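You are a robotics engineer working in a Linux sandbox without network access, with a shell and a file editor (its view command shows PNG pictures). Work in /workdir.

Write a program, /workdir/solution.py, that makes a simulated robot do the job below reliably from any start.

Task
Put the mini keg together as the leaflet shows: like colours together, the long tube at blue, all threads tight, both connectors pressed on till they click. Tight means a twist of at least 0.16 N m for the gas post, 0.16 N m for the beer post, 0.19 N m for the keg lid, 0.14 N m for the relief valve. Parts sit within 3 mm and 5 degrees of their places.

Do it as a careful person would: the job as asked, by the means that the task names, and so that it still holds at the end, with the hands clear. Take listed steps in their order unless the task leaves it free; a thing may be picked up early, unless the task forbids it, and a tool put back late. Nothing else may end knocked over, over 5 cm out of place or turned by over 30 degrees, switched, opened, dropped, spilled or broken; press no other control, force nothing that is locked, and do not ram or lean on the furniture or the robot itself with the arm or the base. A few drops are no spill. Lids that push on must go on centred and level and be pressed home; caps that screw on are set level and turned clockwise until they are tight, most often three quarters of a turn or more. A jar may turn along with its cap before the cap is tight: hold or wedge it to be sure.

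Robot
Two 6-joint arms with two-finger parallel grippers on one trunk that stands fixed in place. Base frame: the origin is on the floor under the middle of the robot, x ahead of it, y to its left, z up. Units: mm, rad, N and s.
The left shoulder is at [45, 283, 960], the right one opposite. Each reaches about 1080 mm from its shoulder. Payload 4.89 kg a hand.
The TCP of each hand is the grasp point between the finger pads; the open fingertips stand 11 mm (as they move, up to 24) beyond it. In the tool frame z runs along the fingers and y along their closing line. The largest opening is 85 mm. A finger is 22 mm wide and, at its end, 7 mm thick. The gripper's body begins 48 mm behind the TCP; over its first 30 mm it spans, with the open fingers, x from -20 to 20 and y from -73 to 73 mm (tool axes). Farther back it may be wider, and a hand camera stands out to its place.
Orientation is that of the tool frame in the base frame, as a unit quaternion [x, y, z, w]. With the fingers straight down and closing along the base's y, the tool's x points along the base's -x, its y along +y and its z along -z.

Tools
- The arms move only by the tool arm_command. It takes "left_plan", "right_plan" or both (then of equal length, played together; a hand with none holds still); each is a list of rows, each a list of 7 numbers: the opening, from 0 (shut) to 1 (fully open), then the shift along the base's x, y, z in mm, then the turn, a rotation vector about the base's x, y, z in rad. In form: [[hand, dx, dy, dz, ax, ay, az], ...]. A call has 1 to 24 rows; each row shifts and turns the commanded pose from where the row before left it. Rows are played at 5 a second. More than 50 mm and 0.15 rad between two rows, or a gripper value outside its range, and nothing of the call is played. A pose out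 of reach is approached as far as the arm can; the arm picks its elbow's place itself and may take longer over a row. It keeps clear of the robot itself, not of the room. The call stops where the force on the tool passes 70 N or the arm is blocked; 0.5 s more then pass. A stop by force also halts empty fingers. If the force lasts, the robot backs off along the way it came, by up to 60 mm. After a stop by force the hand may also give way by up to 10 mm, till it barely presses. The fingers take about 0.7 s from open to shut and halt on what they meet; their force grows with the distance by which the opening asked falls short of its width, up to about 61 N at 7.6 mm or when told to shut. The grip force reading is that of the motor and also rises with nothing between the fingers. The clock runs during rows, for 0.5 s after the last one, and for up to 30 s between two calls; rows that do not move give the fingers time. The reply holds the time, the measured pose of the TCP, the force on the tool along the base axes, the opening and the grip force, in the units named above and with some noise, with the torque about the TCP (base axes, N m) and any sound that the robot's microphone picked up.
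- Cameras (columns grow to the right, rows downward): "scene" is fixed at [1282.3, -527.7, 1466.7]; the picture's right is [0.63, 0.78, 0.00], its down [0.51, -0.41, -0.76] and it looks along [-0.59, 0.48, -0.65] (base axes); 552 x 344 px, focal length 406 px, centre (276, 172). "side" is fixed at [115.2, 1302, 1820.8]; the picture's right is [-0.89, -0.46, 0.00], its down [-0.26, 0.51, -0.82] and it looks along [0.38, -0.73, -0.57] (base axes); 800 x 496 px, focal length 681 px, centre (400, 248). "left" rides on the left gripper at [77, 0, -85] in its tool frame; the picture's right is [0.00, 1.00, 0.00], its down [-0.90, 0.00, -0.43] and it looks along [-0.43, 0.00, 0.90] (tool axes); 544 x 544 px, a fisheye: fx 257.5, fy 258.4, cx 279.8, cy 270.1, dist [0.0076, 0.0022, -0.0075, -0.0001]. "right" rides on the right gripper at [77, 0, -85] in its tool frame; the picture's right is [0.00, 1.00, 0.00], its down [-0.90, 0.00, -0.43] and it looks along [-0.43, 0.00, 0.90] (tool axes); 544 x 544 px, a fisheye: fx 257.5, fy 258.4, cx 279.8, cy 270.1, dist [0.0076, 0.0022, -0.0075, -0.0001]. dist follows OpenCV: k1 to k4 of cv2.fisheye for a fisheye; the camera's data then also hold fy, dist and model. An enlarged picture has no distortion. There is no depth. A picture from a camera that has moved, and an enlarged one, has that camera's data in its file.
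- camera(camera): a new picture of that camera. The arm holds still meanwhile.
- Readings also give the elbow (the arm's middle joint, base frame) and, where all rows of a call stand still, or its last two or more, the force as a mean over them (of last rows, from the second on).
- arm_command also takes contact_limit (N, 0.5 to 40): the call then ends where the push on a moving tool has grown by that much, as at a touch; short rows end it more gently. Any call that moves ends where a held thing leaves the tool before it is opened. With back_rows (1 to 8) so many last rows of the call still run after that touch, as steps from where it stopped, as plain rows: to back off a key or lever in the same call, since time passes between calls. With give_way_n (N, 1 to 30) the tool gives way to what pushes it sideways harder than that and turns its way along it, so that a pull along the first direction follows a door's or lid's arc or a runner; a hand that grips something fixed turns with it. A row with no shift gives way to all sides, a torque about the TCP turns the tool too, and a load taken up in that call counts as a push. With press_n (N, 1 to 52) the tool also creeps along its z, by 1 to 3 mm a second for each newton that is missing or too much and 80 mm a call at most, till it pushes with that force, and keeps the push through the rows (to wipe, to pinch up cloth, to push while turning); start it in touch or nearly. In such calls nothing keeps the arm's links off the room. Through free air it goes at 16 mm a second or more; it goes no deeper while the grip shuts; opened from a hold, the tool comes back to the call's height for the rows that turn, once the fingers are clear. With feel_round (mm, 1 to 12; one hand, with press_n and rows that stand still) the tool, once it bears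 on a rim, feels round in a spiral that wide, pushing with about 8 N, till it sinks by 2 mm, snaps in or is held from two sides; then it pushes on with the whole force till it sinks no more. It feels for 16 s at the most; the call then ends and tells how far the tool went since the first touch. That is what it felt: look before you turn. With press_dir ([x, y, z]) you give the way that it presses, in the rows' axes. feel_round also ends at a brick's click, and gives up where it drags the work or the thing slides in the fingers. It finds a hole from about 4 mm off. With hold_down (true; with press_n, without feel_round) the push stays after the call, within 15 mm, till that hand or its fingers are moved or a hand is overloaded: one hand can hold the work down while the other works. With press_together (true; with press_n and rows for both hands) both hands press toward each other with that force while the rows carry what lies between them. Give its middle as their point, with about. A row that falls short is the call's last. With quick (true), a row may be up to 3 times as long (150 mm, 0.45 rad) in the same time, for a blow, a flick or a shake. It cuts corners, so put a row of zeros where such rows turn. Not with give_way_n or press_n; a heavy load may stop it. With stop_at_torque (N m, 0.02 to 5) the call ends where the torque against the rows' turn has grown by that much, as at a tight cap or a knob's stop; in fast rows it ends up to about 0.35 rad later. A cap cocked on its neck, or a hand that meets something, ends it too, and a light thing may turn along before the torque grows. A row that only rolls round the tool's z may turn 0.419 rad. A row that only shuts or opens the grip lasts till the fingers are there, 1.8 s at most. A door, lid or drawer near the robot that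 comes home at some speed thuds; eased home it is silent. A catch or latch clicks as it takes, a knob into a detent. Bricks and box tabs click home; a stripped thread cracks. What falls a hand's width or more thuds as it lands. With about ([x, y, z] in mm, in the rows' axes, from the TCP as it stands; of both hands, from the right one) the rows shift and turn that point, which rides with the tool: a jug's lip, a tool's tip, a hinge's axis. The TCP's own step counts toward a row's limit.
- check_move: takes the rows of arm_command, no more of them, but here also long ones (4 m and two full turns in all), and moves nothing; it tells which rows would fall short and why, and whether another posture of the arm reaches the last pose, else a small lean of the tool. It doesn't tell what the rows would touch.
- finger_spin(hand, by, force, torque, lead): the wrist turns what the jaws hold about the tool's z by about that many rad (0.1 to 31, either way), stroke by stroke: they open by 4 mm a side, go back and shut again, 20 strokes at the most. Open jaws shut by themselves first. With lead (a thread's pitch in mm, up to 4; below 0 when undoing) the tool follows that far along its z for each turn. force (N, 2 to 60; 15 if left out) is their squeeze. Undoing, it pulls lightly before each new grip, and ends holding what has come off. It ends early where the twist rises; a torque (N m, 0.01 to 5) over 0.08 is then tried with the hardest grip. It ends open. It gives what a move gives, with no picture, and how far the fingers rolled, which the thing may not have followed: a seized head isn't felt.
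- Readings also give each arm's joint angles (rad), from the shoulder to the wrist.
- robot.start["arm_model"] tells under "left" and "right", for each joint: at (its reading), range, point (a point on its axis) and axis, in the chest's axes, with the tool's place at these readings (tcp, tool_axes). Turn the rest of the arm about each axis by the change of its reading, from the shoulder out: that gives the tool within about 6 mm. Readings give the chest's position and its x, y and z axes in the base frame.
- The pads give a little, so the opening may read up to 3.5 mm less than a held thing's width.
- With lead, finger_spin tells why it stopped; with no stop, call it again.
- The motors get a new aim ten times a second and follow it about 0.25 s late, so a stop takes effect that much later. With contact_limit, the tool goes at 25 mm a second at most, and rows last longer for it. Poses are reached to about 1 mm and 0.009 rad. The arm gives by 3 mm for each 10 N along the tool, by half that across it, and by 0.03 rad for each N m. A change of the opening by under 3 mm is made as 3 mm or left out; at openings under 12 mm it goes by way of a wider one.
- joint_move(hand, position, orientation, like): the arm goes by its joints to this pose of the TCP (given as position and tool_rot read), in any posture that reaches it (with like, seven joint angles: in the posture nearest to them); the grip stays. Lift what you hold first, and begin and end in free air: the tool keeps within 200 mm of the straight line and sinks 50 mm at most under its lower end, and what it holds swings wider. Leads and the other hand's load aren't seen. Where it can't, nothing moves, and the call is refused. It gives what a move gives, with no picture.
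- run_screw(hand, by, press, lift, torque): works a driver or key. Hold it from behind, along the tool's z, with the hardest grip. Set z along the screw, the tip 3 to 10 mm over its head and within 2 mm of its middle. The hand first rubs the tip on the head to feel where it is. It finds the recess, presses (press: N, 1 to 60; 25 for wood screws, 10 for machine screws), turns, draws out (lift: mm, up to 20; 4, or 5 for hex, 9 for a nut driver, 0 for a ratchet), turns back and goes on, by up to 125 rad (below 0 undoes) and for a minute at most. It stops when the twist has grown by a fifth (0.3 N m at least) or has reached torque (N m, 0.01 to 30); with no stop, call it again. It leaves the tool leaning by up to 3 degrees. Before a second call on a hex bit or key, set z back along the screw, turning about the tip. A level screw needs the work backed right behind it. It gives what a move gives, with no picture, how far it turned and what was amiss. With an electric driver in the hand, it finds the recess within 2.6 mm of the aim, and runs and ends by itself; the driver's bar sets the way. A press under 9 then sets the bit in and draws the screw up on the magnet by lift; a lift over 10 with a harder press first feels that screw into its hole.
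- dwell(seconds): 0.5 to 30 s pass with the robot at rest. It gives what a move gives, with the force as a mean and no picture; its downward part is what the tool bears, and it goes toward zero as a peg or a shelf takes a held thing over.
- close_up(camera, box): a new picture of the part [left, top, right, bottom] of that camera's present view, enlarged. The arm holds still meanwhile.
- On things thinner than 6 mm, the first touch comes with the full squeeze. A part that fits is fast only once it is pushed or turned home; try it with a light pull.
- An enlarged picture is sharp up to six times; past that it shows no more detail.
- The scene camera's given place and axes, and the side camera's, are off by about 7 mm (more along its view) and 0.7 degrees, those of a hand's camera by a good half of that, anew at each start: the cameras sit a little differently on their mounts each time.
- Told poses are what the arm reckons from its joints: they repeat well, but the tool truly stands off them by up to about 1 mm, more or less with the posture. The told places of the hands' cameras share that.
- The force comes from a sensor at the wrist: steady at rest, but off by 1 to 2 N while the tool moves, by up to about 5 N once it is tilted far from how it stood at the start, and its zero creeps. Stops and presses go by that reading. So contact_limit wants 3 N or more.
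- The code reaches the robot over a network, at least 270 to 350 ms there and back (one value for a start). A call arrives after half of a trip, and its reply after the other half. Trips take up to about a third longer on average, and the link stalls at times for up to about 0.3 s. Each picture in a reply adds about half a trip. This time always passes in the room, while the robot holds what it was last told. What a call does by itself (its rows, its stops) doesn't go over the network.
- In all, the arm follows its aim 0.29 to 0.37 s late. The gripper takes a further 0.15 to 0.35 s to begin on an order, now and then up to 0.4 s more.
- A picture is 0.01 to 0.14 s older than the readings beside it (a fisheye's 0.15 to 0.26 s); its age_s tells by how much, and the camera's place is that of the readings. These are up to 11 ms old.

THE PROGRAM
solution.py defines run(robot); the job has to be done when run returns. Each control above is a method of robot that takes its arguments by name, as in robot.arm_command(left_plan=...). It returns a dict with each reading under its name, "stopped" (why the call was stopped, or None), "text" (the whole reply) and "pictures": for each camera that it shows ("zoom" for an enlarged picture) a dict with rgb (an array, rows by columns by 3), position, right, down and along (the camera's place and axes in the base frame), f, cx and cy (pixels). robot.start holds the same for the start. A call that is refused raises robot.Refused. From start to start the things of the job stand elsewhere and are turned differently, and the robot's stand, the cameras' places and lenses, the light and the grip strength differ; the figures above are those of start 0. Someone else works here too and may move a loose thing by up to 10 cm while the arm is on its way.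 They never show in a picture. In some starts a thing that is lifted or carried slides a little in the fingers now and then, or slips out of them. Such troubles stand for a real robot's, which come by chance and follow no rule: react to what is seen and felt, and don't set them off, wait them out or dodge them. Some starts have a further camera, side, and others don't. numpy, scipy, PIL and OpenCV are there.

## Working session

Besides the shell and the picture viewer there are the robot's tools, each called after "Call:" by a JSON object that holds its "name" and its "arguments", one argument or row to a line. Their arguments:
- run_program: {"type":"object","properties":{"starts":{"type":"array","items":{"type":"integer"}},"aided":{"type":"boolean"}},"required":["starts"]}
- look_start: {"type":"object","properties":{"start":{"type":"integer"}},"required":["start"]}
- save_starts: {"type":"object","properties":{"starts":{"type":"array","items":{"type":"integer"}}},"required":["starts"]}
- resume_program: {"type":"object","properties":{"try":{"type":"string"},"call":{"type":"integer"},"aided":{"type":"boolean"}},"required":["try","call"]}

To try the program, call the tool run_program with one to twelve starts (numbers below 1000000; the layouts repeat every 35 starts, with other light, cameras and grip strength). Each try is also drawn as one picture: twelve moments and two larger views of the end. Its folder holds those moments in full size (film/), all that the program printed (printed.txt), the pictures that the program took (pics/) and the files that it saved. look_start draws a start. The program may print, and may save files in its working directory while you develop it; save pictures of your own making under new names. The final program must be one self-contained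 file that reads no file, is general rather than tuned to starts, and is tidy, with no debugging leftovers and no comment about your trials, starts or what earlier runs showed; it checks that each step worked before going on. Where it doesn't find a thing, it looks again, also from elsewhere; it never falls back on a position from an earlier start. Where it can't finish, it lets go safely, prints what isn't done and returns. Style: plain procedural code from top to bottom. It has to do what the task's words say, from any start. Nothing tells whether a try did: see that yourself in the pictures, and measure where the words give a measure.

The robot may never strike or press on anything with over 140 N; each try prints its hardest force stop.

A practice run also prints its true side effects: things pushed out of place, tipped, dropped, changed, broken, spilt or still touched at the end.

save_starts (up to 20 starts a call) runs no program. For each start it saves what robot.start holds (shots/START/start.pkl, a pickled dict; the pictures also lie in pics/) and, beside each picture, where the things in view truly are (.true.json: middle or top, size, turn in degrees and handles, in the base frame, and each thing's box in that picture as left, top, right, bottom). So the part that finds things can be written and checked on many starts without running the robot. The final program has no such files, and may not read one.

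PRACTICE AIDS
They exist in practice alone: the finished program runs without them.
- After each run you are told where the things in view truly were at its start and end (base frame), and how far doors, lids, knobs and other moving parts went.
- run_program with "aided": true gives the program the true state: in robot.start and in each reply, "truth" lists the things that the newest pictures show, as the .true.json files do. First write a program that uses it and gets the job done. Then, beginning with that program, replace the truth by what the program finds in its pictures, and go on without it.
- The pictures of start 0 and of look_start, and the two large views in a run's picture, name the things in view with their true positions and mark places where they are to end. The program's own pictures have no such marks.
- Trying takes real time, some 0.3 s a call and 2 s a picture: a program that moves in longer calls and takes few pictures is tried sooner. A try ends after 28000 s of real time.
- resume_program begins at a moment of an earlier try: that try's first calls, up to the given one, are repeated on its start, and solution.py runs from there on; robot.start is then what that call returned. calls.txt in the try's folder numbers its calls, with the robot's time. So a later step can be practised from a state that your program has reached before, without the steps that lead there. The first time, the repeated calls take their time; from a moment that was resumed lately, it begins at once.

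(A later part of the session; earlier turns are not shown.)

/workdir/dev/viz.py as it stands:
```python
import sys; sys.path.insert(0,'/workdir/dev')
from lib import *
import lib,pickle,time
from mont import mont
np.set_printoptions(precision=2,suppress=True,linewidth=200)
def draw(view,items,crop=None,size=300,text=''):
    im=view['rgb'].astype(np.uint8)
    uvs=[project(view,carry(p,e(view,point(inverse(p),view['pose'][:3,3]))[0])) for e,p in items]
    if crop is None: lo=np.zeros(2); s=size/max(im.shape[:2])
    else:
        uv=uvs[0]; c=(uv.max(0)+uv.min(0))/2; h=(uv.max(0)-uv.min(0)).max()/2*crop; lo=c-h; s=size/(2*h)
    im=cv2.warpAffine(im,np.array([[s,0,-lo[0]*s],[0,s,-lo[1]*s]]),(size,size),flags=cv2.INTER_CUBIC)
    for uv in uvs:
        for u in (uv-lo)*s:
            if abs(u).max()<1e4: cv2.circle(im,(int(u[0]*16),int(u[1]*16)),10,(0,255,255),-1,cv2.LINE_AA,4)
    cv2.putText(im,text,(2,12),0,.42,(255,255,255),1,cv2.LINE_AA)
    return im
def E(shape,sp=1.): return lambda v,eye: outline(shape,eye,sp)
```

```bash
cd /workdir && cat src/9_run.py; ls runs | tail -20; ls runs/049_start186 | head; cat runs/049_start186/printed.txt | head -60
```

```text
# ---------------------------------------------------------------- the job

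STEPS = (("short tube", "long tube"), ("gas poppet", "beer poppet"), ("gas post", "beer post"),
         ("lid",), ("valve",), ("gas connector",), ("beer connector",))


def neighbours(name, spot, reach):
    """The other loose parts that were last seen within reach of a spot, nearest first."""
    gaps = {other: length(carry(thing["pose"], thing["cloud"]) - spot).min() for other, thing in cell["things"].items()
            if other not in (name, "keg") and thing["pose"] is not None}
    return [other for other in sorted(gaps, key=gaps.get) if gaps[other] < reach]


def check_neighbours(name, spot):
    for other in neighbours(name, spot, 180):
        find_again(other, cell["things"][other]["pose"])


def locate(name):
    """Makes sure of where a loose part lies."""
    thing = cell["things"][name]
    spot = thing.get("lost at", work_frame()[:3, 3]) if thing["pose"] is None else heart(name, thing["pose"])
    found = find_near(name, spot) if thing["pose"] is None else find_again(name, thing["pose"])
    if not found:
        find_keg_again()
        check_neighbours(name, spot)
        thing["not at"].clear()
        found = find_near(name, spot + (25, 25, 0))
    if not found and thing["last seen"] is not None:
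        found = inspect(name, thing["last seen"])
    if not found:
        raise GivingUp(f"the {name} cannot be found")


def note_lost(name, pose):
    """Notes where to look for a part that has fallen from a pose; it may have dropped back to where it came from."""
    thing, spot = cell["things"][name], heart(name, pose)
    back = length((spot - heart(name, thing["last seen"]))[:2]) < 20
    thing.update({"pose": thing["last seen"] if back else None, "lost at": np.append(spot[:2], support(spot))})


def set_aside(name):
    """Puts the held part down; tells whether it has rather left the hand over its seat."""
    thing, hand = cell["things"][name], cell["holder"]
    if holds(hand, thing["width"]):
        put_down(hand, name)
    if cell["held"]:
        print("  DROPPED")  # DEBUG
        print(f"The {name} has left the fingers.")
        cell["held"], thing["pose"] = None, tool_pose(hand) @ thing["grip"]
        if length((thing["pose"] - seat_pose(name, 0))[:2, 3]) < 30:
            return True
        note_lost(name, thing["pose"])
    return False


def make_room(name):
    """Frees a part that no hand can grip: takes away a part beside it, gets it into the open, or moves the keg."""
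    spot = heart(name, cell["things"][name]["pose"])
    for other in neighbours(name, spot, 45):
        plan = find_again(other, cell["things"][other]["pose"]) and plan_pick(other, 10)
        print("  MAKE ROOM", other, bool(plan))  # DEBUG
        if plan:
            take(other, *plan[:3])
            if cell["held"]:
                set_aside(other)
            return
    if not (shove(name) or pinch_out(name) or move_keg_from(spot)):
        raise GivingUp(f"the {name} lies where no hand can grip it")


def deliver(name):
    """One attempt to bring a part from where it lies onto its seat; tells whether to look for it there.

    A post that did not go on is first put down again, as it may have upset its poppet.
    """
    thing = cell["things"][name]
    print(name, cell["robot"].n, cell["reading"]["time_s"])  # DEBUG
    tries = 2 if thing["kind"] != "post" else 0 if thing["askew"] else 1
    if not thing["askew"]:
        locate(name)
    plan = plan_pick(name, 10) or plan_pick(name, 4)
    if plan is None:
        make_room(name)
        return thing["askew"]
    hand, tool, grip, suits = plan
    print("  plan", hand, round(grip["tilt"] / DEG), grip["width"], round(grip["price"], 1), suits)  # DEBUG
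    taken = take(name, hand, tool, grip)
    if not taken:
        print("  TAKE FAILED")  # DEBUG
        thing["failed"].append((hand, grip["tilt"]))
    if not cell["held"]:
        check_neighbours(name, heart(name, thing["pose"]))
        return thing["askew"]
    thing["askew"] = False
    for _ in range(tries if taken and suits else 0):
        if holds(hand, thing["width"]) and set_on_seat(hand, name):
            let_go(hand)
            return True
        print("  SET FAILED")  # DEBUG
    return set_aside(name)


def reshape_keg():
    shape = keg_shape()
    for name, (height, yaw) in cell["fitted"].items():
        on_keg = frame(PARTS[name].port + height * UP, yaw * UP)
        shape += [dict(body, pose=on_keg @ body["pose"]) for body in PARTS[name].shape]
    cell["things"]["keg"] = describe("keg", shape, cell["things"]["keg"]["pose"])


def attach(name, height, yaw):
    """Counts a part on its seat as a piece of the keg."""
    cell["fitted"][name] = height, yaw
    cell["things"][name]["pose"] = None
    reshape_keg()


def detach(name):
    """Counts a part on its seat as a thing of its own; gives its height and its yaw."""
    height, yaw = cell["fitted"].pop(name)
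    cell["things"][name]["pose"] = seat_pose(name, height) @ about(2, yaw)
    reshape_keg()
    return height, yaw


def check_seat(name, lowest, leans=()):
    """Looks for a part on its seat, down to some height; gives its height, its offset, its lean and its yaw, or None."""
    port, last = PARTS[name].port, inverse(seat_pose(name, 0)) @ cell["things"][name]["pose"]
    heights = np.arange(lowest, max(last[2, 3], lowest + 3) + 1, 3)
    trials = [frame(port + (lowest + 4) * UP, revolve(circle(8), angle, 0)) for angle in leans]
    trials.append(frame(port + np.outer(heights, UP)))
    pose = see_on_seat(name, np.concatenate(trials) @ about(2, turn_between(np.eye(4), last)[2]), frame(port + lowest * UP))
    if pose is None:
        return None
    return pose[2, 3] - PLATE, length((heart(name, pose) - port)[:2]), lean(pose), turn_between(np.eye(4), pose)[2]


def rests_squarely(name):
    """Tells whether a part rests squarely on its seat, and notes how it is."""
    thing, part = cell["things"][name], PARTS[name]
    seen = check_seat(name, part.loose, () if thing["kind"] == "tube" else (10 * DEG, 22 * DEG))
    if not seen:
        print("  NOT SEEN", name)  # DEBUG
        thing["askew"] = False
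        note_lost(name, seat_pose(name, 0))
        return False
    height, offset, tilt, yaw = seen
    thing["askew"] = height > part.safe or offset > 3.5 or tilt > 9 * DEG
    thing["askew"] and print("  ASKEW", name)  # DEBUG
    if not thing["askew"]:
        attach(name, part.loose if abs(height - part.loose) < 1.8 else height, yaw)
    return not thing["askew"]


def bring(name):
    """Brings a part onto its seat; before a post goes on, sees that its poppet still stands."""
    thing, poppet = cell["things"][name], name.replace("post", "poppet")
    for _ in range(12):
        if not thing["askew"]:
            draw_keg_near()
            if thing["kind"] == "post":
                detach(poppet)
                if not rests_squarely(poppet):
                    bring(poppet)
        if deliver(name) and rests_squarely(name):
            save_cell(cell["robot"])  # DEBUG
            return
    raise GivingUp(f"the {name} could not be set on its seat")


def fasten(name):
    """Screws, presses or pushes a part home, and sees that it is there."""
    kind, part = cell["things"][name]["kind"], PARTS[name]
    height, yaw = detach(name)
    fast, tilt = kind in ("tube", "poppet"), 0
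    for attempt in itertools.count():
        if fast and height < part.home + 1.8 and tilt < 4 * DEG:
            break
        if attempt == 5:
            raise GivingUp(f"the {name} could not be brought home")
        if kind in THREADS:
            fast = screw_down(name, loose=height > part.home + 1.8)
        elif kind == "connector":
            fast = press_on(name, yaw) or fast
        else:
            push_home(name)
        seen = check_seat(name, part.home) or check_seat(name, part.home)
        if not seen:
            raise GivingUp(f"the {name} is no longer seen on its seat")
        height, _, tilt, yaw = seen
    attach(name, part.home, 0)


def straighten_connectors(allowed):
    """Looks at the connectors, which swivel easily, and turns them till both are seen to point as in the leaflet."""
    straight = 0
    for name in ("gas connector", "beer connector") * 4:
        detach(name)
        seen = check_seat(name, PARTS[name].home)
        straight += 1
        if seen and abs(seen[3]) > allowed:
            attach(name, PARTS[name].home, seen[3])
            draw_keg_near()
            press_on(name, detach(name)[1], forces=())
            straight = 0
        attach(name, PARTS[name].home, 0)
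        if straight == 2:
            return


def put_keg_back(place):
    """Takes a keg that has been moved back to where it stood, and sees that the connectors have not swivelled."""
    for attempt in itertools.count():
        way_back = (place - cell["things"]["keg"]["pose"][:3, 3]) * (1, 1, 0)
        if length(way_back) < 40:
            return
        if attempt == 5:
            raise GivingUp("the keg could not be moved")
        move_keg(way_back - 12 * unit(way_back))
        if attempt < 2:
            straighten_connectors(3.8 * DEG)


def assemble(remaining):
    """Fits the parts in the leaflet's order, striking each off the list once it is home."""
    for hand in HANDS:
        calibrate(hand)
    if not find_everything():
        raise GivingUp("the keg and the boards cannot be found")
    save_cell(cell["robot"])  # DEBUG
    keg_place = cell["things"]["keg"]["pose"][:3, 3].copy()
    for step in STEPS:
        for name in step:
            bring(name)
        for name in step:
            fasten(name)
            remaining.remove(name)
            print("DONE", name)  # DEBUG
        save_cell(cell["robot"])  # DEBUG
    straighten_connectors(2.5 * DEG)
    put_keg_back(keg_place)


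def clear_hands():
    """Puts down what is still held and takes both hands away."""
    if cell["held"]:
        try:
            put_down(cell["holder"], cell["held"])
        except GivingUp:
            nudge(cell["holder"], -400 * UP, speed=5, contact_limit=4)
            let_go(cell["holder"])
    cell["held"] = None
    for hand in HANDS:
        park(hand)


def run(robot):
    set_up(robot)
    remaining = list(PARTS)
    try:
        assemble(remaining)
        print("The keg is put together.")
    except (GivingUp, robot.Refused) as trouble:
        print(f"Stopped: {trouble}. Not done: {', '.join(remaining) or 'putting the keg back'}.")
    clear_hands()
046_start180
046_start181
046_start182
046_start183
047_start174
048_start180
048_start182
049_start184
049_start185
049_start186
049_start187
049_start188
049_start189
049_start190
049_start191
049_start192
049_start193
049_start194
049_start195
l6.pkl
calls.txt
film
film.png
pics
printed.txt
solution.py
The long tube has slid in the fingers.
The beer poppet has left the fingers.
Stopped: the beer post cannot be found. Not done: gas post, beer post, lid, valve, gas connector, beer connector.
```

```bash
cd /workdir && sed -n 455,510p runs/049_start186/calls.txt | cut -c1-230; ls runs/049_start186/pics | awk -F_ '$1>=440 && $1<=510' | grep -v json | tr '\n' ' '; cat dev/rp.py; cat mont.py
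```

```text
455 1171.9 s arm_command
456 1172.2 s close_up
457 1176.1 s arm_command
458 1176.4 s close_up
459 1179.0 s arm_command
460 1179.3 s close_up
461 1181.8 s arm_command
462 1182.2 s close_up
463 1184.8 s arm_command
464 1185.1 s close_up
465 1190.0 s arm_command
466 1190.3 s close_up
467 1193.1 s arm_command
468 1193.4 s close_up
469 1197.3 s arm_command
470 1197.7 s close_up
471 1202.7 s arm_command
472 1206.2 s arm_command
473 1206.6 s close_up
474 1211.3 s arm_command
475 1211.7 s close_up
476 1217.0 s arm_command
477 1221.6 s arm_command
478 1221.9 s close_up
479 1226.3 s arm_command
480 1226.7 s close_up
481 1229.7 s arm_command
482 1230.0 s close_up
483 1236.9 s arm_command
484 1240.5 s arm_command
485 1240.8 s close_up
486 1243.6 s arm_command
487 1243.9 s close_up
488 1247.0 s arm_command
489 1247.3 s close_up
490 1249.9 s arm_command
491 1250.2 s close_up
492 1255.3 s arm_command
493 1258.9 s arm_command
494 1259.2 s close_up
495 1263.0 s arm_command
496 1263.3 s close_up
497 1268.7 s arm_command
498 1269.0 s close_up
499 1272.0 s arm_command
500 1272.3 s close_up
501 1276.5 s arm_command
502 1276.8 s close_up
503 1279.8 s arm_command
504 1280.1 s close_up
505 1283.6 s arm_command
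506 1283.9 s close_up
507 1286.7 s arm_command
508 1287.0 s close_up
509 1290.3 s arm_command
510 1290.7 s close_up
496_zoom.png 498_zoom.png 501_zoom.png 503_zoom.png 505_zoom.png 507_zoom.png 509_zoom.png # offline replay: load(run[,cellno]) ; views(run,[pic numbers]) ; shown(run,P,lo,hi) -> numbers
from viz import *
import json,glob,os,re
def load(run,k=-1):
    c=pickle.load(open(sorted(glob.glob(f'/workdir/runs/{run}/cell*.pkl'))[k],'rb')); cell.update(c)
    for n,p in PARTS.items(): cell['things'][n]=describe(n,p.shape,c['things'][n]['pose'])
    reshape_keg()
def index(run):
    fs=sorted(int(os.path.basename(f).split('_')[0]) for f in glob.glob(f'/workdir/runs/{run}/pics/*zoom.png')); w={'l':85,'r':85}; L=[]
    for l in open(f'/workdir/runs/{run}/calls.log'):
        m=re.search(r' ([lr]) x\d+ .* w([\d.]+)',l)
        if m: w[m[1]]=float(m[2])
        m=re.search(r'^(\d+) close {camera: (\w+)',l)
        if m: L.append((m[2],w[m[2][0]],int(m[1])))
    return dict(zip(fs,L))
def views(run,nums):
    I=index(run); V=[]
    for n in nums:
        hand,w,_=I[n]; j=json.load(open(f'/workdir/runs/{run}/pics/{n:03d}_zoom.json')); j['rgb']=cv2.imread(f'/workdir/runs/{run}/pics/{n:03d}_zoom.png')[...,::-1]
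        T=camera_pose(j); T[:3,:3]=Rotation.from_matrix(T[:3,:3]).as_matrix(); T=T@inverse(CAMERA_MOUNT)
        cell['reading']={hand+'_position':T[:3,3],hand+'_tool_rot':Rotation.from_matrix(T[:3,:3]).as_quat(),hand+'_gripper_width':w}
        class R: close_up=staticmethod(lambda **k:{'pictures':{'zoom':j}})
        cell['robot']=R; V.append(dict(snapshot(hand,T[:3,3],50),n=n))
    return V
def shown(run,P,lo=0,hi=9999):
    out=[]
    for n in index(run):
        j=json.load(open(f'/workdir/runs/{run}/pics/{n:03d}_zoom.json')); q=point(inverse(camera_pose(j)),P); u=q[:2]/q[2]*j['f']+(j['cx'],j['cy'])
        if lo<=n<=hi and q[2]>0 and (u>20).all() and (u<520).all(): out.append((n,int(272*length(q)/j['f'])))
    return out
def show(V,n,P,size=300,cols=5):
    if os.path.exists('/workdir/pics/m.png'): os.remove('/workdir/pics/m.png')
    mont('/workdir/pics/m.png',[draw(v,[(E(cell['things'][n]['shape'],2),p) for p in P],None,size,str(v['n'])) for v in V],cols)
import sys
from PIL import Image, ImageDraw
def mont(out,files,cols=3,size=None):
    ims=[Image.open(f).convert('RGB') if isinstance(f,str) else Image.fromarray(f) for f in files]
    if size: ims=[i.resize((size,int(i.height*size/i.width)),Image.LANCZOS) for i in ims]
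    w=max(i.width for i in ims);h=max(i.height for i in ims)
    rows=(len(ims)+cols-1)//cols
    M=Image.new('RGB',(w*cols,h*rows))
    for k,i in enumerate(ims):
        M.paste(i,((k%cols)*w,(k//cols)*h))
        if isinstance(files[k],str): ImageDraw.Draw(M).text(((k%cols)*w+3,(k//cols)*h+3),files[k].replace('/pics/',' ').replace('runs/','').replace('.png',''),fill=(255,255,0))
    M.save(out)
if __name__=='__main__':
    mont(sys.argv[1],sys.argv[4:],int(sys.argv[2]),int(sys.argv[3]) or None)
```

```bash
cd /workdir && cat src/1_base.py
```

```text
"""Puts the mini keg together: dip tubes, poppets, posts, lid, relief valve, connectors.

Lengths are in mm, angles in rad. A pose is a 4 x 4 matrix. A part's frame has its
origin in the middle of its lower end and z along its axis, upward when it is fitted.
"""
import collections
import itertools

import cv2
import numpy as np
from scipy import ndimage
from scipy.spatial import cKDTree
from scipy.spatial.transform import Rotation

UP = np.array([0.0, 0.0, 1.0])
DEG = np.pi / 180


# ---------------------------------------------------------------- geometry

def unit(v):
    return v / np.maximum(np.linalg.norm(v, axis=-1, keepdims=True), 1e-9)


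def length(v):
    return np.linalg.norm(v, axis=-1)


def dot(a, b):
    return np.sum(a * b, axis=-1)


def ramp(x, zero, one):
    return np.clip((x - zero) / (one - zero), 0, 1)


def frame(place=(0, 0, 0), turn=(0, 0, 0)):
    """Poses from places and rotation vectors, one or many."""
    place, turn = np.broadcast_arrays(np.asarray(place, float), np.asarray(turn, float))
    poses = np.zeros(place.shape[:-1] + (4, 4))
    matrices = Rotation.from_rotvec(turn.reshape(-1, 3).copy()).as_matrix()
    poses[..., :3, :3] = matrices.reshape(place.shape[:-1] + (3, 3))
    poses[..., :3, 3] = place
    poses[..., 3, 3] = 1
    return poses


def about(axis, angle):
    """Poses that only turn, about the axis number 0, 1 or 2."""
    return frame(turn=np.multiply.outer(angle, np.eye(3)[axis]))


def shifted(pose, shift):
    return frame(shift) @ pose


def carry(pose, points):
    """Points given in a pose's frame, in the frame that the pose is given in."""
    return points @ np.swapaxes(pose[..., :3, :3], -1, -2) + pose[..., None, :3, 3]


def point(pose, local):
    return pose[..., :3, :3] @ np.asarray(local, float) + pose[..., :3, 3]


def turn_between(first, second):
    turn = second[..., :3, :3] @ np.swapaxes(first[..., :3, :3], -1, -2)
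    return Rotation.from_matrix(turn).as_rotvec()


def lean(pose):
    return np.arccos(np.clip(pose[..., 2, 2], -1, 1))


def wrap(angle):
    return (angle + np.pi) % (2 * np.pi) - np.pi


def grid(*axes):
    return np.stack(np.meshgrid(*axes, indexing="ij"), axis=-1).reshape(-1, len(axes)).astype(float)


def circle(count):
    return np.arange(count) * 2 * np.pi / count


inverse = np.linalg.inv


# ---------------------------------------------------------------- the things' shapes

RED, BLUE, GREEN, DARK, MINT, METAL, PLAIN, BRASS = range(8)
PLATE, PLATE_RADIUS = 140.0, 75.7
GAS_PORT, BEER_PORT, NECK = np.array([(-46, -36, PLATE), (46, -36, PLATE), (0, 28, PLATE)])


def lathe(rows, pose=np.eye(4)):
    """A round body. Rows run from bottom to top: height, radius, paint up to the next row."""
    z, r, paint = np.array(rows, float).T
    run = unit(np.stack([np.diff(r), np.diff(z)], axis=1))
    return {"z": z, "r": r, "paint": paint.astype(int), "run": run, "pose": pose,
            "lengths": np.hypot(np.diff(r), np.diff(z))}


def tube_shape(top):
    return [lathe([(0, 0, DARK), (0, 2.7, METAL), (2, 3.85, METAL), (top - 6.8, 3.85, DARK), (top - 6.6, 4.05, DARK),
                   (top - 4, 4.05, METAL), (top - 3, 3.85, METAL), (top - 3, 6.85, METAL), (top, 6.85, METAL),
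                   (top, 2.5, DARK), (top, 0, DARK)])]


def post_shape(paint):
    return [lathe([(0, 0, DARK), (0, 8.6, METAL), (0, 13.5, METAL), (1.1, 13.8, METAL), (11.7, 13.8, METAL),
                   (13.1, 13.6, paint), (19.4, 13.6, METAL), (24.1, 8.5, METAL), (34.1, 8.6, paint),
                   (36.9, 8.6, METAL), (40, 8.4, METAL), (43, 7, METAL), (43, 2.7, DARK), (43, 0, DARK)])]


def connector_shape(paint, body):
    return [lathe([(0, 0, PLAIN), (0, 9.9, paint), (0, 15.5, paint), (14, 15.5, paint), (14, 12.5, body),
                   (40.5, 12.5, body), (42, 11, body), (42, 0, body)]),
            lathe([(12, 6, METAL), (20, 6, METAL), (20, 3.9, METAL), (34.5, 3.7, METAL), (34.5, 0, METAL)],
                  frame((0, 0, 31), (-np.pi / 2, 0, 0)))]


def poppet_shape():
    return [lathe([(0, 0, METAL), (0, 0.6, METAL), (2.6, 2.1, METAL), (5.5, 2.1, METAL), (5.5, 4.7, METAL),
                   (21.1, 4.7, DARK), (23, 4.8, METAL), (26.1, 2, METAL), (29.1, 2, METAL), (29.1, 0, METAL)])]


def lid_shape():
    return [lathe([(0, 0, PLAIN), (0, 25, METAL), (0, 28.9, PLAIN), (17.3, 28.7, PLAIN), (19, 27.8, PLAIN),
                   (20, 26.2, PLAIN), (20, 4.8, METAL), (29, 4.8, METAL), (30, 4, METAL), (30, 0, METAL)])]


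def valve_shape():
    return [lathe([(0, 0, DARK), (0, 5.2, BRASS), (0, 8, BRASS), (12.3, 8, GREEN), (12.3, 12.5, GREEN),
                   (24, 12.6, GREEN), (25.2, 11.9, GREEN), (26, 10.6, GREEN), (26, 0, GREEN)])]


def keg_shape():
    stubs = [lathe([(0, 16.4, paint), (0, 8.8, PLAIN), (14, 8.8, METAL), (14, 4, DARK), (14, 0, DARK)], frame(port))
             for paint, port in ((RED, GAS_PORT), (BLUE, BEER_PORT))]
    return [lathe([(0, 87, PLAIN), (PLATE - 12.4, 84.3, PLAIN), (PLATE, PLATE_RADIUS, METAL), (PLATE, 0, METAL)]),
            lathe([(0, 25, METAL), (14, 25, METAL), (14, 21.7, PLAIN), (14, 0, PLAIN)], frame(NECK))] + stubs


# A part's shape and port, and heights of its lower end over the keg's plate: where it first meets its seat,
# under which it may be let go, to which the hand must be able to take it, where it then rests, and where it ends.
Part = collections.namedtuple("Part", "shape port mouth safe deep loose home")
PARTS = {
    "short tube": Part(tube_shape(43), GAS_PORT, 14, 2.5, 1, -26, -26),
    "long tube": Part(tube_shape(141), BEER_PORT, 14, -89.5, -91, -124, -124),
    "gas poppet": Part(poppet_shape(), GAS_PORT, 17, 15, 10.7, 11.5, 11.5),
    "beer poppet": Part(poppet_shape(), BEER_PORT, 17, 15, 10.7, 11.5, 11.5),
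    "gas post": Part(post_shape(RED), GAS_PORT, 41.5, 12.6, 11.2, 6.5, 2),
    "beer post": Part(post_shape(BLUE), BEER_PORT, 41.5, 10, 8.5, 6.5, 2),
    "lid": Part(lid_shape(), NECK, 14, 10.5, 9, 6.7, 1),
    "valve": Part(valve_shape(), NECK, 31, 28.5, 27, 25.7, 21),
    "gas connector": Part(connector_shape(RED, METAL), GAS_PORT, 45, 41, 39.5, 36.5, 24),
    "beer connector": Part(connector_shape(BLUE, DARK), BEER_PORT, 45, 41, 39.5, 36.5, 24),
}
FAINT = {"gas connector": 0.75, "lid": 0.8}  # how well the edges of pale, rounded parts show, against those of the others


def inside(shape, points):
    """Which points, given in the shape's frame, lie in it."""
    found = np.zeros(points.shape[:-1], bool)
    for body in shape:
        local = (points - body["pose"][:3, 3]) @ body["pose"][:3, :3]
        heights = body["z"] + 1e-6 * np.arange(len(body["z"]))
        radius = np.interp(local[..., 2], heights, body["r"], left=0, right=0)
        found |= np.hypot(local[..., 0], local[..., 1]) < radius - 0.05
    return found


def hidden(shape, points, eye):
    steps = np.geomspace(0.6, 70, 20)[:, None, None]
    return inside(shape, points + steps * unit(eye - points)).any(axis=0)


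def revolve(angle, radial, axial):
    return np.stack(np.broadcast_arrays(radial * np.cos(angle), radial * np.sin(angle), axial), axis=-1)


def along_profile(body, spacing, most=1000):
    """Even steps along a body's profile: segment number, height, radius."""
    counts = np.minimum(np.round(body["lengths"] / spacing + 0.3), most).astype(int)
    segment = np.repeat(np.arange(len(counts)), counts)
    share = np.concatenate([(np.arange(n) + 0.5) / max(n, 1) for n in counts])
    return (segment, body["z"][segment] + share * np.diff(body["z"])[segment],
            body["r"][segment] + share * np.diff(body["r"])[segment])


def round_rings(radii, spacing):
    """Even steps round circles: circle number, angle."""
    counts = np.ceil(2 * np.pi * radii / spacing).astype(int)
    return np.repeat(np.arange(len(counts)), counts), np.concatenate([circle(n) for n in counts if n])


def skin(shape, spacing):
    """Points spread over a shape's surface, with their normals and paints."""
    pieces = []
    for body in shape:
        segment, z, r = along_profile(body, spacing)
        ring, angle = round_rings(r, spacing)
        run = body["run"][segment[ring]]
        pieces.append((carry(body["pose"], revolve(angle, r[ring], z[ring])),
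                       revolve(angle, run[:, 1], -run[:, 0]) @ body["pose"][:3, :3].T,
                       body["paint"][segment[ring]]))
    points, normals, paints = (np.concatenate(column) for column in zip(*pieces))
    bare = ~inside(shape, points + 0.5 * normals)
    return points[bare], normals[bare], paints[bare]


def paint_marks(shape):
    """Some points of each paint on a shape, with normals and paints. Brass is left out, as it looks like the table."""
    points, normals, paints = skin(shape, 1.5)
    paints[paints == PLAIN] = METAL
    shuffled = np.random.default_rng(0).permutation(len(paints))
    chosen = np.concatenate([shuffled[paints[shuffled] == paint][:120 if paint == METAL else 50]
                             for paint in range(METAL + 1)])
    return points[chosen], normals[chosen], paints[chosen]


def outline(shape, eye, spacing):
    """The edges that a shape shows to an eye: points, tangents, a way across, the paints on both sides."""
    pieces = []
    for body in shape:
        local_eye = point(inverse(body["pose"]), eye)
        ring, angle = round_rings(body["r"], spacing)
        points = revolve(angle, body["r"][ring], body["z"][ring])
        facing, across, paints = [], [], []
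        for segment in (ring - 1, ring):
            real = (segment >= 0) & (segment < len(body["run"]))
            run = body["run"][segment * real]
            facing.append(real & (dot(revolve(angle, run[:, 1], -run[:, 0]), unit(local_eye - points)) > 0.02))
            across.append(revolve(angle, run[:, 0], run[:, 1]) * facing[-1][:, None])
            paints.append(np.where(facing[-1], body["paint"][segment * real], PLAIN))
        shows = (facing[0] | facing[1]) & ((paints[0] != paints[1]) | (dot(across[0], across[1]) < 0.75))
        rims = [x[shows] for x in (points, revolve(angle + np.pi / 2, 1, 0), across[0] + across[1],
                                   np.stack(paints, axis=1))]

        segment, z, r = along_profile(body, spacing, 20)
        outward, upward = body["run"][segment, 1], -body["run"][segment, 0]
        graze = (outward * r + upward * (z - local_eye[2])) / (outward * length(local_eye[:2]) + 1e-9)
        keep = np.tile(np.flatnonzero((abs(graze) < 1) & (outward > 0.05)), 2)
        sign = np.repeat([-1, 1], len(keep) // 2)
        angle = np.arctan2(local_eye[1], local_eye[0]) + sign * np.arccos(graze[keep])
        flanks = [revolve(angle, r[keep], z[keep]), revolve(angle, -upward[keep], outward[keep]),
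                  revolve(angle, outward[keep], upward[keep]),
                  np.stack([body["paint"][segment[keep]], np.full(len(keep), PLAIN)], axis=1)]
        axes = body["pose"][:3, :3].T
        for points, tangents, across, paints in (rims, flanks):
            pieces.append((carry(body["pose"], points), tangents @ axes, across @ axes, paints))
    columns = [np.concatenate(column) for column in zip(*pieces)]
    seen = ~hidden(shape, columns[0], eye)
    return [column[seen] for column in columns]


def straight_edges(ends, eye, count, paints):
    """Straight edges, given by their ends, in the form that outline gives."""
    points = np.linspace(ends[:, 0], ends[:, 1], count, axis=1).reshape(-1, 3)
    tangents = np.repeat(unit(ends[:, 1] - ends[:, 0]), count, axis=0)
    return points, tangents, unit(np.cross(tangents, eye - points)), np.tile(paints, (len(points), 1))
```

```bash
cd /workdir && ls runs/049_start186/pics | grep -v json | tr '\n' ' ' | fold -w 200; echo; sed -n 380,455p runs/049_start186/calls.txt | awk '{printf "%s:%s:%s ", $1,$2,$4} END {print ""}'; wc -l runs/049_start186/calls.txt; df -h . | tail -1
```

```text
000_left.png 000_right.png 000_scene.png 000_side.png 005_zoom.png 009_zoom.png 014_zoom.png 018_zoom.png 021_zoom.png 023_zoom.png 026_zoom.png 028_zoom.png 032_zoom.png 035_zoom.png 037_zoom.png 040
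_zoom.png 044_zoom.png 047_zoom.png 049_zoom.png 052_zoom.png 054_zoom.png 057_zoom.png 059_zoom.png 062_zoom.png 064_zoom.png 067_zoom.png 069_zoom.png 072_zoom.png 074_zoom.png 078_zoom.png 081_zoom
.png 083_zoom.png 086_zoom.png 089_zoom.png 091_zoom.png 094_zoom.png 096_zoom.png 099_zoom.png 101_zoom.png 103_zoom.png 106_zoom.png 108_zoom.png 111_zoom.png 114_zoom.png 115_zoom.png 128_zoom.png 
131_zoom.png 133_zoom.png 135_zoom.png 139_zoom.png 144_zoom.png 148_zoom.png 150_zoom.png 152_zoom.png 154_zoom.png 158_zoom.png 159_zoom.png 167_zoom.png 169_zoom.png 173_zoom.png 175_zoom.png 178_z
oom.png 184_zoom.png 189_zoom.png 191_zoom.png 193_zoom.png 195_zoom.png 198_zoom.png 199_zoom.png 208_zoom.png 212_zoom.png 214_zoom.png 216_zoom.png 221_zoom.png 228_zoom.png 238_zoom.png 240_zoom.p
ng 245_zoom.png 250_zoom.png 253_zoom.png 255_zoom.png 259_zoom.png 260_zoom.png 267_zoom.png 269_zoom.png 273_zoom.png 275_zoom.png 279_zoom.png 285_zoom.png 288_zoom.png 290_zoom.png 292_zoom.png 29
4_zoom.png 299_zoom.png 305_zoom.png 308_zoom.png 311_zoom.png 314_zoom.png 315_zoom.png 322_zoom.png 325_zoom.png 329_zoom.png 331_zoom.png 334_zoom.png 336_zoom.png 340_zoom.png 345_zoom.png 348_zoo
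m.png 350_zoom.png 353_zoom.png 354_zoom.png 374_zoom.png 376_zoom.png 378_zoom.png 380_zoom.png 384_zoom.png 386_zoom.png 389_zoom.png 396_zoom.png 398_zoom.png 402_zoom.png 404_zoom.png 407_zoom.png
 409_zoom.png 411_zoom.png 413_zoom.png 415_zoom.png 417_zoom.png 422_zoom.png 428_zoom.png 431_zoom.png 433_zoom.png 436_zoom.png 437_zoom.png 496_zoom.png 498_zoom.png 501_zoom.png 503_zoom.png 505_
zoom.png 507_zoom.png 509_zoom.png 511_zoom.png 513_zoom.png 515_zoom.png 517_zoom.png 519_zoom.png 521_zoom.png 523_zoom.png 526_zoom.png 529_zoom.png 531_zoom.png 534_zoom.png 536_zoom.png 538_zoom.
png 541_zoom.png 543_zoom.png 545_zoom.png 547_zoom.png 550_zoom.png 553_zoom.png 555_zoom.png 557_zoom.png 559_zoom.png 561_zoom.png 563_zoom.png 565_zoom.png 567_zoom.png 569_zoom.png 571_zoom.png 5
73_zoom.png 575_zoom.png 577_zoom.png 579_zoom.png 581_zoom.png 583_zoom.png 586_zoom.png 589_zoom.png 592_zoom.png 594_zoom.png 596_zoom.png 599_zoom.png 601_zoom.png 603_zoom.png 605_zoom.png 608_zo
om.png 610_zoom.png 
380:864.6:arm_command 381:864.9:close_up 382:866.9:arm_command 383:867.2:close_up 384:869.4:arm_command 385:871.4:arm_command 386:871.7:close_up 387:872.2:close_up 388:874.3:arm_command 389:875.9:arm_command 390:893.5:arm_command 391:894.7:arm_command 392:896.0:arm_command 393:898.1:arm_command 394:915.7:arm_command 395:916.8:arm_command 396:918.2:arm_command 397:920.3:arm_command 398:937.9:arm_command 399:939.0:arm_command 400:940.4:arm_command 401:941.8:arm_command 402:943.1:arm_command 403:945.2:arm_command 404:962.8:arm_command 405:963.9:arm_command 406:965.3:arm_command 407:967.3:arm_command 408:985.0:arm_command 409:986.1:arm_command 410:987.5:arm_command 411:989.5:arm_command 412:1007.1:arm_command 413:1008.2:arm_command 414:1009.6:arm_command 415:1011.7:arm_command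 416:1029.2:arm_command 417:1030.4:arm_command 418:1031.7:arm_command 419:1033.8:arm_command 420:1051.4:arm_command 421:1052.6:arm_command 422:1054.0:arm_command 423:1055.3:arm_command 424:1057.4:arm_command 425:1075.0:arm_command 426:1076.2:arm_command 427:1077.5:arm_command 428:1078.8:arm_command 429:1080.9:arm_command 430:1098.5:arm_command 431:1099.7:arm_command 432:1101.2:arm_command 433:1114.6:arm_command 434:1120.4:arm_command 435:1123.3:arm_command 436:1125.7:arm_command 437:1127.8:arm_command 438:1129.8:arm_command 439:1135.5:arm_command 440:1139.0:arm_command 441:1139.4:close_up 442:1143.8:arm_command 443:1144.1:close_up 444:1149.4:arm_command 445:1153.0:arm_command 446:1153.4:close_up 447:1158.5:arm_command 448:1158.9:close_up 449:1162.1:arm_command 450:1162.4:close_up 451:1165.2:arm_command 452:1165.5:close_up 453:1168.5:arm_command 454:1168.8:close_up 455:1171.9:arm_command 
553 runs/049_start186/calls.txt
/dev/vda        252G   31G   51G  38% /
```

View /workdir/runs/049_start186/film.png

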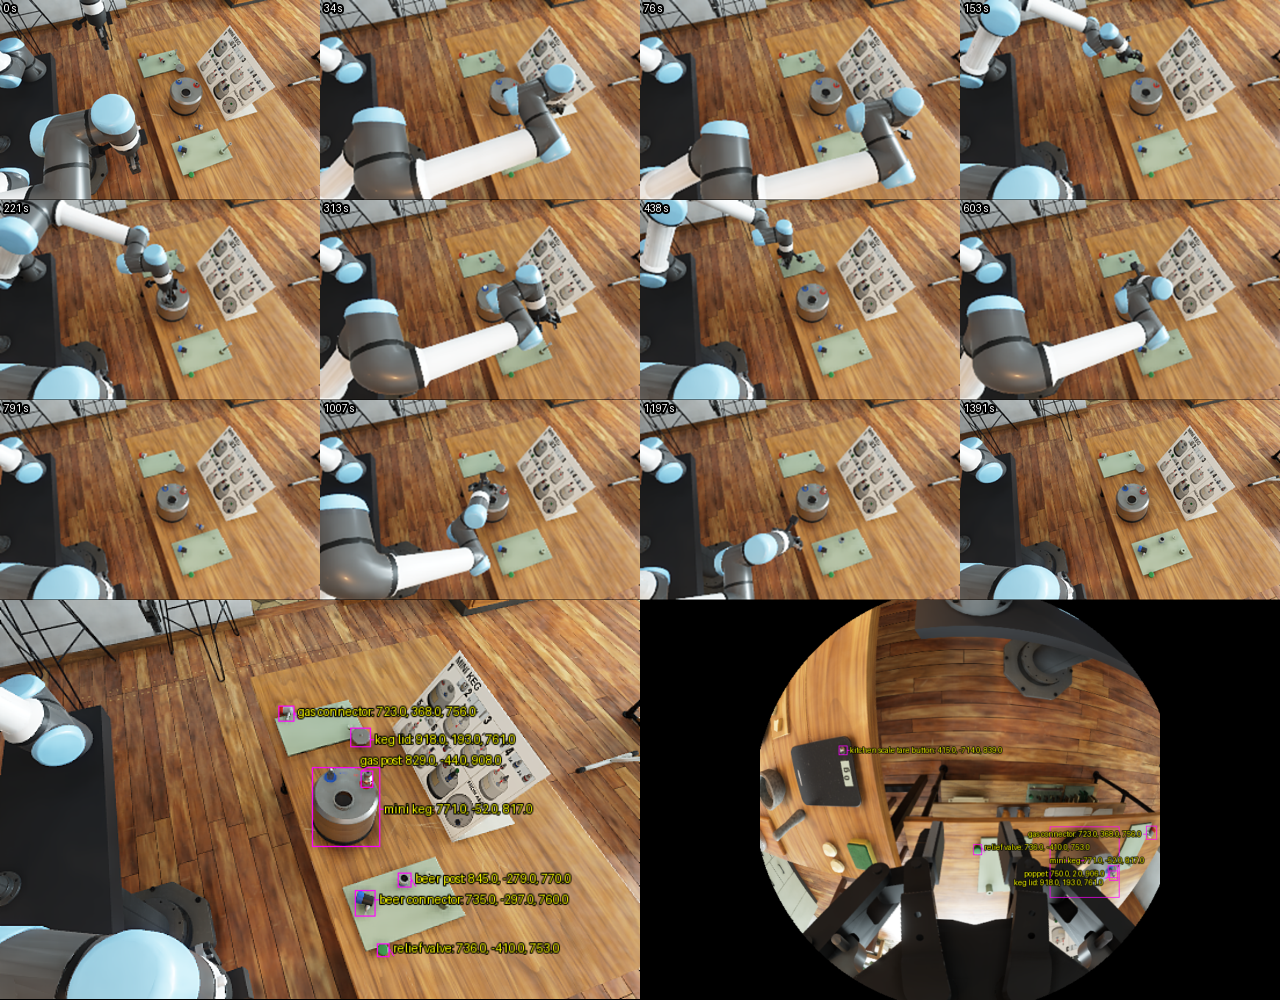

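```bash
cd /workdir && P=runs/049_start186/pics; python3 mont.py pics/m.png 4 320 $P/411_zoom.png $P/413_zoom.png $P/415_zoom.png $P/417_zoom.png $P/422_zoom.png $P/428_zoom.png $P/431_zoom.png $P/433_zoom.png $P/436_zoom.png $P/437_zoom.png $P/501_zoom.png $P/503_zoom.png; cat src/7_seat.py
```

```text
# ---------------------------------------------------------------- setting the parts on their seats

def sight_keg(hand, spot, shape):
    """Measures where the keg stands, by the hand that is over a spot of it; tells whether it is seen.

    After a doubt the keg is looked for afresh, so the next time a fainter match will do.
    """
    keg = cell["things"]["keg"]
    views = [snapshot(hand, point(keg["pose"], spot), 40), snapshot(hand, heart("keg", keg["pose"]), 80)]
    spread = np.array([3, 3, 0.15, 1e-4, 1e-4, 0.03])
    pose, match = fit(views, shape_edges(shape, 1.2), keg["pose"], spot, spread, (4, 2, 1, 0.6))
    print("  keg", round(match, 2), point(pose, spot) - point(keg["pose"], spot))  # DEBUG
    [keep("seat", view, shape, pose) for view in views]  # DEBUG
    if match < 0.15 * 0.8 ** cell["keg_doubts"]:
        cell["keg_doubts"] += 1
        return False
    keg["pose"], cell["keg_doubts"] = pose, 0
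    return True


def held_height(hand, name):
    return (tool_pose(hand) @ cell["things"][name]["grip"])[2, 3] - seat_pose(name, 0)[2, 3]


def tool_over_seat(name, tool, height):
    """The tool pose, near a given one, that holds a part upright at a height over its port."""
    grip = cell["things"][name]["grip"]
    pose = tool @ grip
    upright = frame(turn=unit(np.cross(pose[:3, 2], UP)) * lean(pose)) @ pose
    upright[:3, 3] = seat_pose(name, height)[:3, 3]
    return upright @ inverse(grip)


def lower_in(hand, name):
    """Lowers a part as far as seat and fingers allow, trying round about if it catches; tells whether it is in.

    The first post is kept just over its thread, to drop onto it: a jolt would topple the poppet beside it.
    """
    thing, part = cell["things"][name], PARTS[name]
    cap, gently = thing["kind"] not in ("tube", "poppet"), name == "gas post"
    heights = np.arange(part.deep, part.loose - 3.1, -0.5)
    tools = shifted(tool_pose(hand), np.outer(heights - held_height(hand, name), UP))
    free = ball_clearance(hand, tools, hand_balls(thing["width"]), obstacles(hand), False) > 2.2
    lowest = part.deep if gently else heights[max(np.argmin(np.append(free, False)) - 1, 0)]
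    entered = max(lowest, part.mouth - 8) if thing["kind"] == "tube" else lowest
    height = part.mouth + 3
    offsets = np.pad(revolve(3 * circle(8), 1.0 if cap else 1.4, 0), ((1, 1), (0, 0)))
    for number, offset in enumerate(offsets, 1):
        steer(hand, thing["grip"][:3, 3], seat_pose(name, height)[:3, 3] + offset)
        stopped = nudge(hand, (entered - held_height(hand, name)) * UP, speed=1.2, contact_limit=4)
        if not stopped and entered > lowest:
            axis = (tool_pose(hand) @ thing["grip"])[:3, 2]
            nudge(hand, (lowest - held_height(hand, name)) * axis, speed=3, contact_limit=8)
        if cap and held_height(hand, name) > part.safe and (not gently or number == len(offsets)):
            play(hand, np.zeros((2, 6)), press_n=5, press_dir=[0, 0, -1], feel_round=2.5)
        height = held_height(hand, name)
        dragged_keg = cap and length((tool_pose(hand) @ thing["grip"] - seat_pose(name, 0))[:2, 3]) > 4.5
        print("  lowered", name, bool(stopped), round(lowest, 1), (tool_pose(hand) @ thing["grip"])[:3, 3] - seat_pose(name, 0)[:3, 3], round(lean(tool_pose(hand) @ thing["grip"]) / DEG, 1))  # DEBUG
        if not holds(hand, thing["width"]):
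            return False
        if height < part.safe or (dragged_keg and height < part.mouth):
            return True
        if dragged_keg or (thing["kind"] == "tube" and height < entered):
            return False
        nudge(hand, 3 * UP)
        height += 3
    return False


def line_up(hand, name):
    """Carries a held part over its seat and sets it upright there; tells whether that worked.

    The grip is measured on both sides of the seat, so that no edge behind the part is taken for one of its own.
    """
    thing, hover = cell["things"][name], PARTS[name].mouth + 25
    for _ in range(3):
        price, tool = setting(hand, name, held_grip(name), obstacles(hand))
        print("  setting", round(price, 1), grip_tilt(thing["grip"]) / DEG)  # DEBUG
        if price == np.inf:
            return False
        planned, views = tool_over_seat(name, tool, hover), []
        aside = np.copysign(22, dot(tool[:3, 1], tool_pose(hand)[:3, 3] - tool[:3, 3])) * tool[:3, 1]
        for shift in (aside, -aside):
            arrived = travel(hand, shifted(planned, shift), rest=2)
            if not holds(hand, thing["width"]):
                return False
            if arrived:
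                views.append(grip_view(hand, name))
        if not views or not measure_grip(name, views):
            return False
        upright = tool_over_seat(name, tool, hover)
        if length(turn_between(planned, upright)) < 3 * DEG and abs(upright[2, 3] - planned[2, 3]) < 2:
            return not move(hand, upright, speed=10)
    return False


def set_on_seat(hand, name):
    """Lines a held part up with its seat and lowers it in; tells whether it went in."""
    part = PARTS[name]
    if not line_up(hand, name):
        return False
    nudge(hand, -18 * UP, speed=5, rest=2, contact_limit=5)
    seen = sight_keg(hand, part.port + min(part.mouth, 28) * UP, cell["things"]["keg"]["shape"])
    if seen and lower_in(hand, name):
        return True
    nudge(hand, (part.mouth + 25 - held_height(hand, name)) * UP, speed=5)
    if not seen:
        find_keg_again()
    return False


def find_keg_again():
    keg = cell["things"]["keg"]
    keg["last seen"] = keg["pose"]
    if not find_again("keg", keg["pose"]):
        keg["pose"] = keg["last seen"]
        raise GivingUp("the keg cannot be found")


def keg_with(name, pose):
    """The keg's shape with a part on it."""
    keg = cell["things"]["keg"]
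    return keg["shape"] + [dict(body, pose=inverse(keg["pose"]) @ pose @ body["pose"]) for body in PARTS[name].shape]


def find_barb(views, shape, pose):
    """Turns a connector about its axis till its barb lies where the pictures show it."""
    def edges(_, eye):
        columns = outline(shape[1:], eye, 0.8)
        seen = ~hidden(shape[:1], columns[0], eye)
        return [column[seen] for column in columns]

    poses = pose @ about(2, circle(180))
    return poses[edge_scores(views, edges, poses, 1.5, 200).argmax()]


def see_on_seat(name, trials, seated):
    """Measures a part on the keg from two sides; gives its pose, or None. All poses are in the keg's frame."""
    thing, keg = cell["things"][name], cell["things"]["keg"]
    for enough in (0.2, 0.16, 0.12):
        thing["pose"] = keg["pose"] @ trials[-1]
        target = seat_pose(name, max(PARTS[name].loose + thing["shape"][0]["z"].max() - 25, 12))[:3, 3]
        views = look_with_any_hand(target, 200, 55, slant=40 * DEG)
        views += look_with_any_hand(target, 200, 55, views, slant=30 * DEG)
        bare = [dict(view, free=view["free"].copy()) for view in views]
        for view in bare:
            cloud = carry(seated, thing["cloud"])
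            blot(view["free"], view, carry(keg["pose"], cloud[cloud[:, 2] > PLATE]), 2, 0)
        spread = np.array([3, 3, 1, 1e-4, 1e-4, 0.03])
        keg_pose, keg_match = fit(bare, shape_edges(keg["shape"], 1.2), keg["pose"], PARTS[name].port, spread,
                                  (6, 3, 1.2, 0.6))
        if keg_match > enough:
            break
        print("  KEG LOST", round(keg_match, 2))  # DEBUG
        find_keg_again()

    def edges(_, eye):
        columns = outline(thing["shape"], eye, 0.8)
        seen = ~hidden(keg["shape"], carry(seated, columns[0]), point(seated, eye))
        return [column[seen] for column in columns]

    spread = np.array([1, 1, 4, 0.08, 0.08, 0.2])
    fits = [fit(views, edges, keg_pose @ trial, heart(name, np.eye(4)), spread, (3, 1.5, 0.7)) for trial in trials]
    pose, match = max(fits, key=lambda found: found[1])
    if thing["kind"] == "connector":
        pose, match = fit(views, edges, find_barb(views, thing["shape"], pose), heart(name, np.eye(4)), spread, (1, 0.7))
    on_keg = inverse(keg_pose) @ pose
    print("  on seat", name, round(keg_match, 2), keg_pose[:3, 3] - keg["pose"][:3, 3], round(match, 2), on_keg[:3, 3] - PARTS[name].port, round(lean(pose) / DEG, 1), (turn_between(np.eye(4), on_keg)[2] / DEG).round(1))  # DEBUG
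    [keep("on " + name, view, thing["shape"], pose) for view in views]  # DEBUG
    tell(cell["robot"], name)  # DEBUG
    keg["pose"] = shifted(keg_pose, (keg["pose"][2, 3] - keg_pose[2, 3]) * UP)
    thing["pose"] = keg["pose"] @ on_keg
    return on_keg if match > 0.185 * thing["clarity"] else None
```

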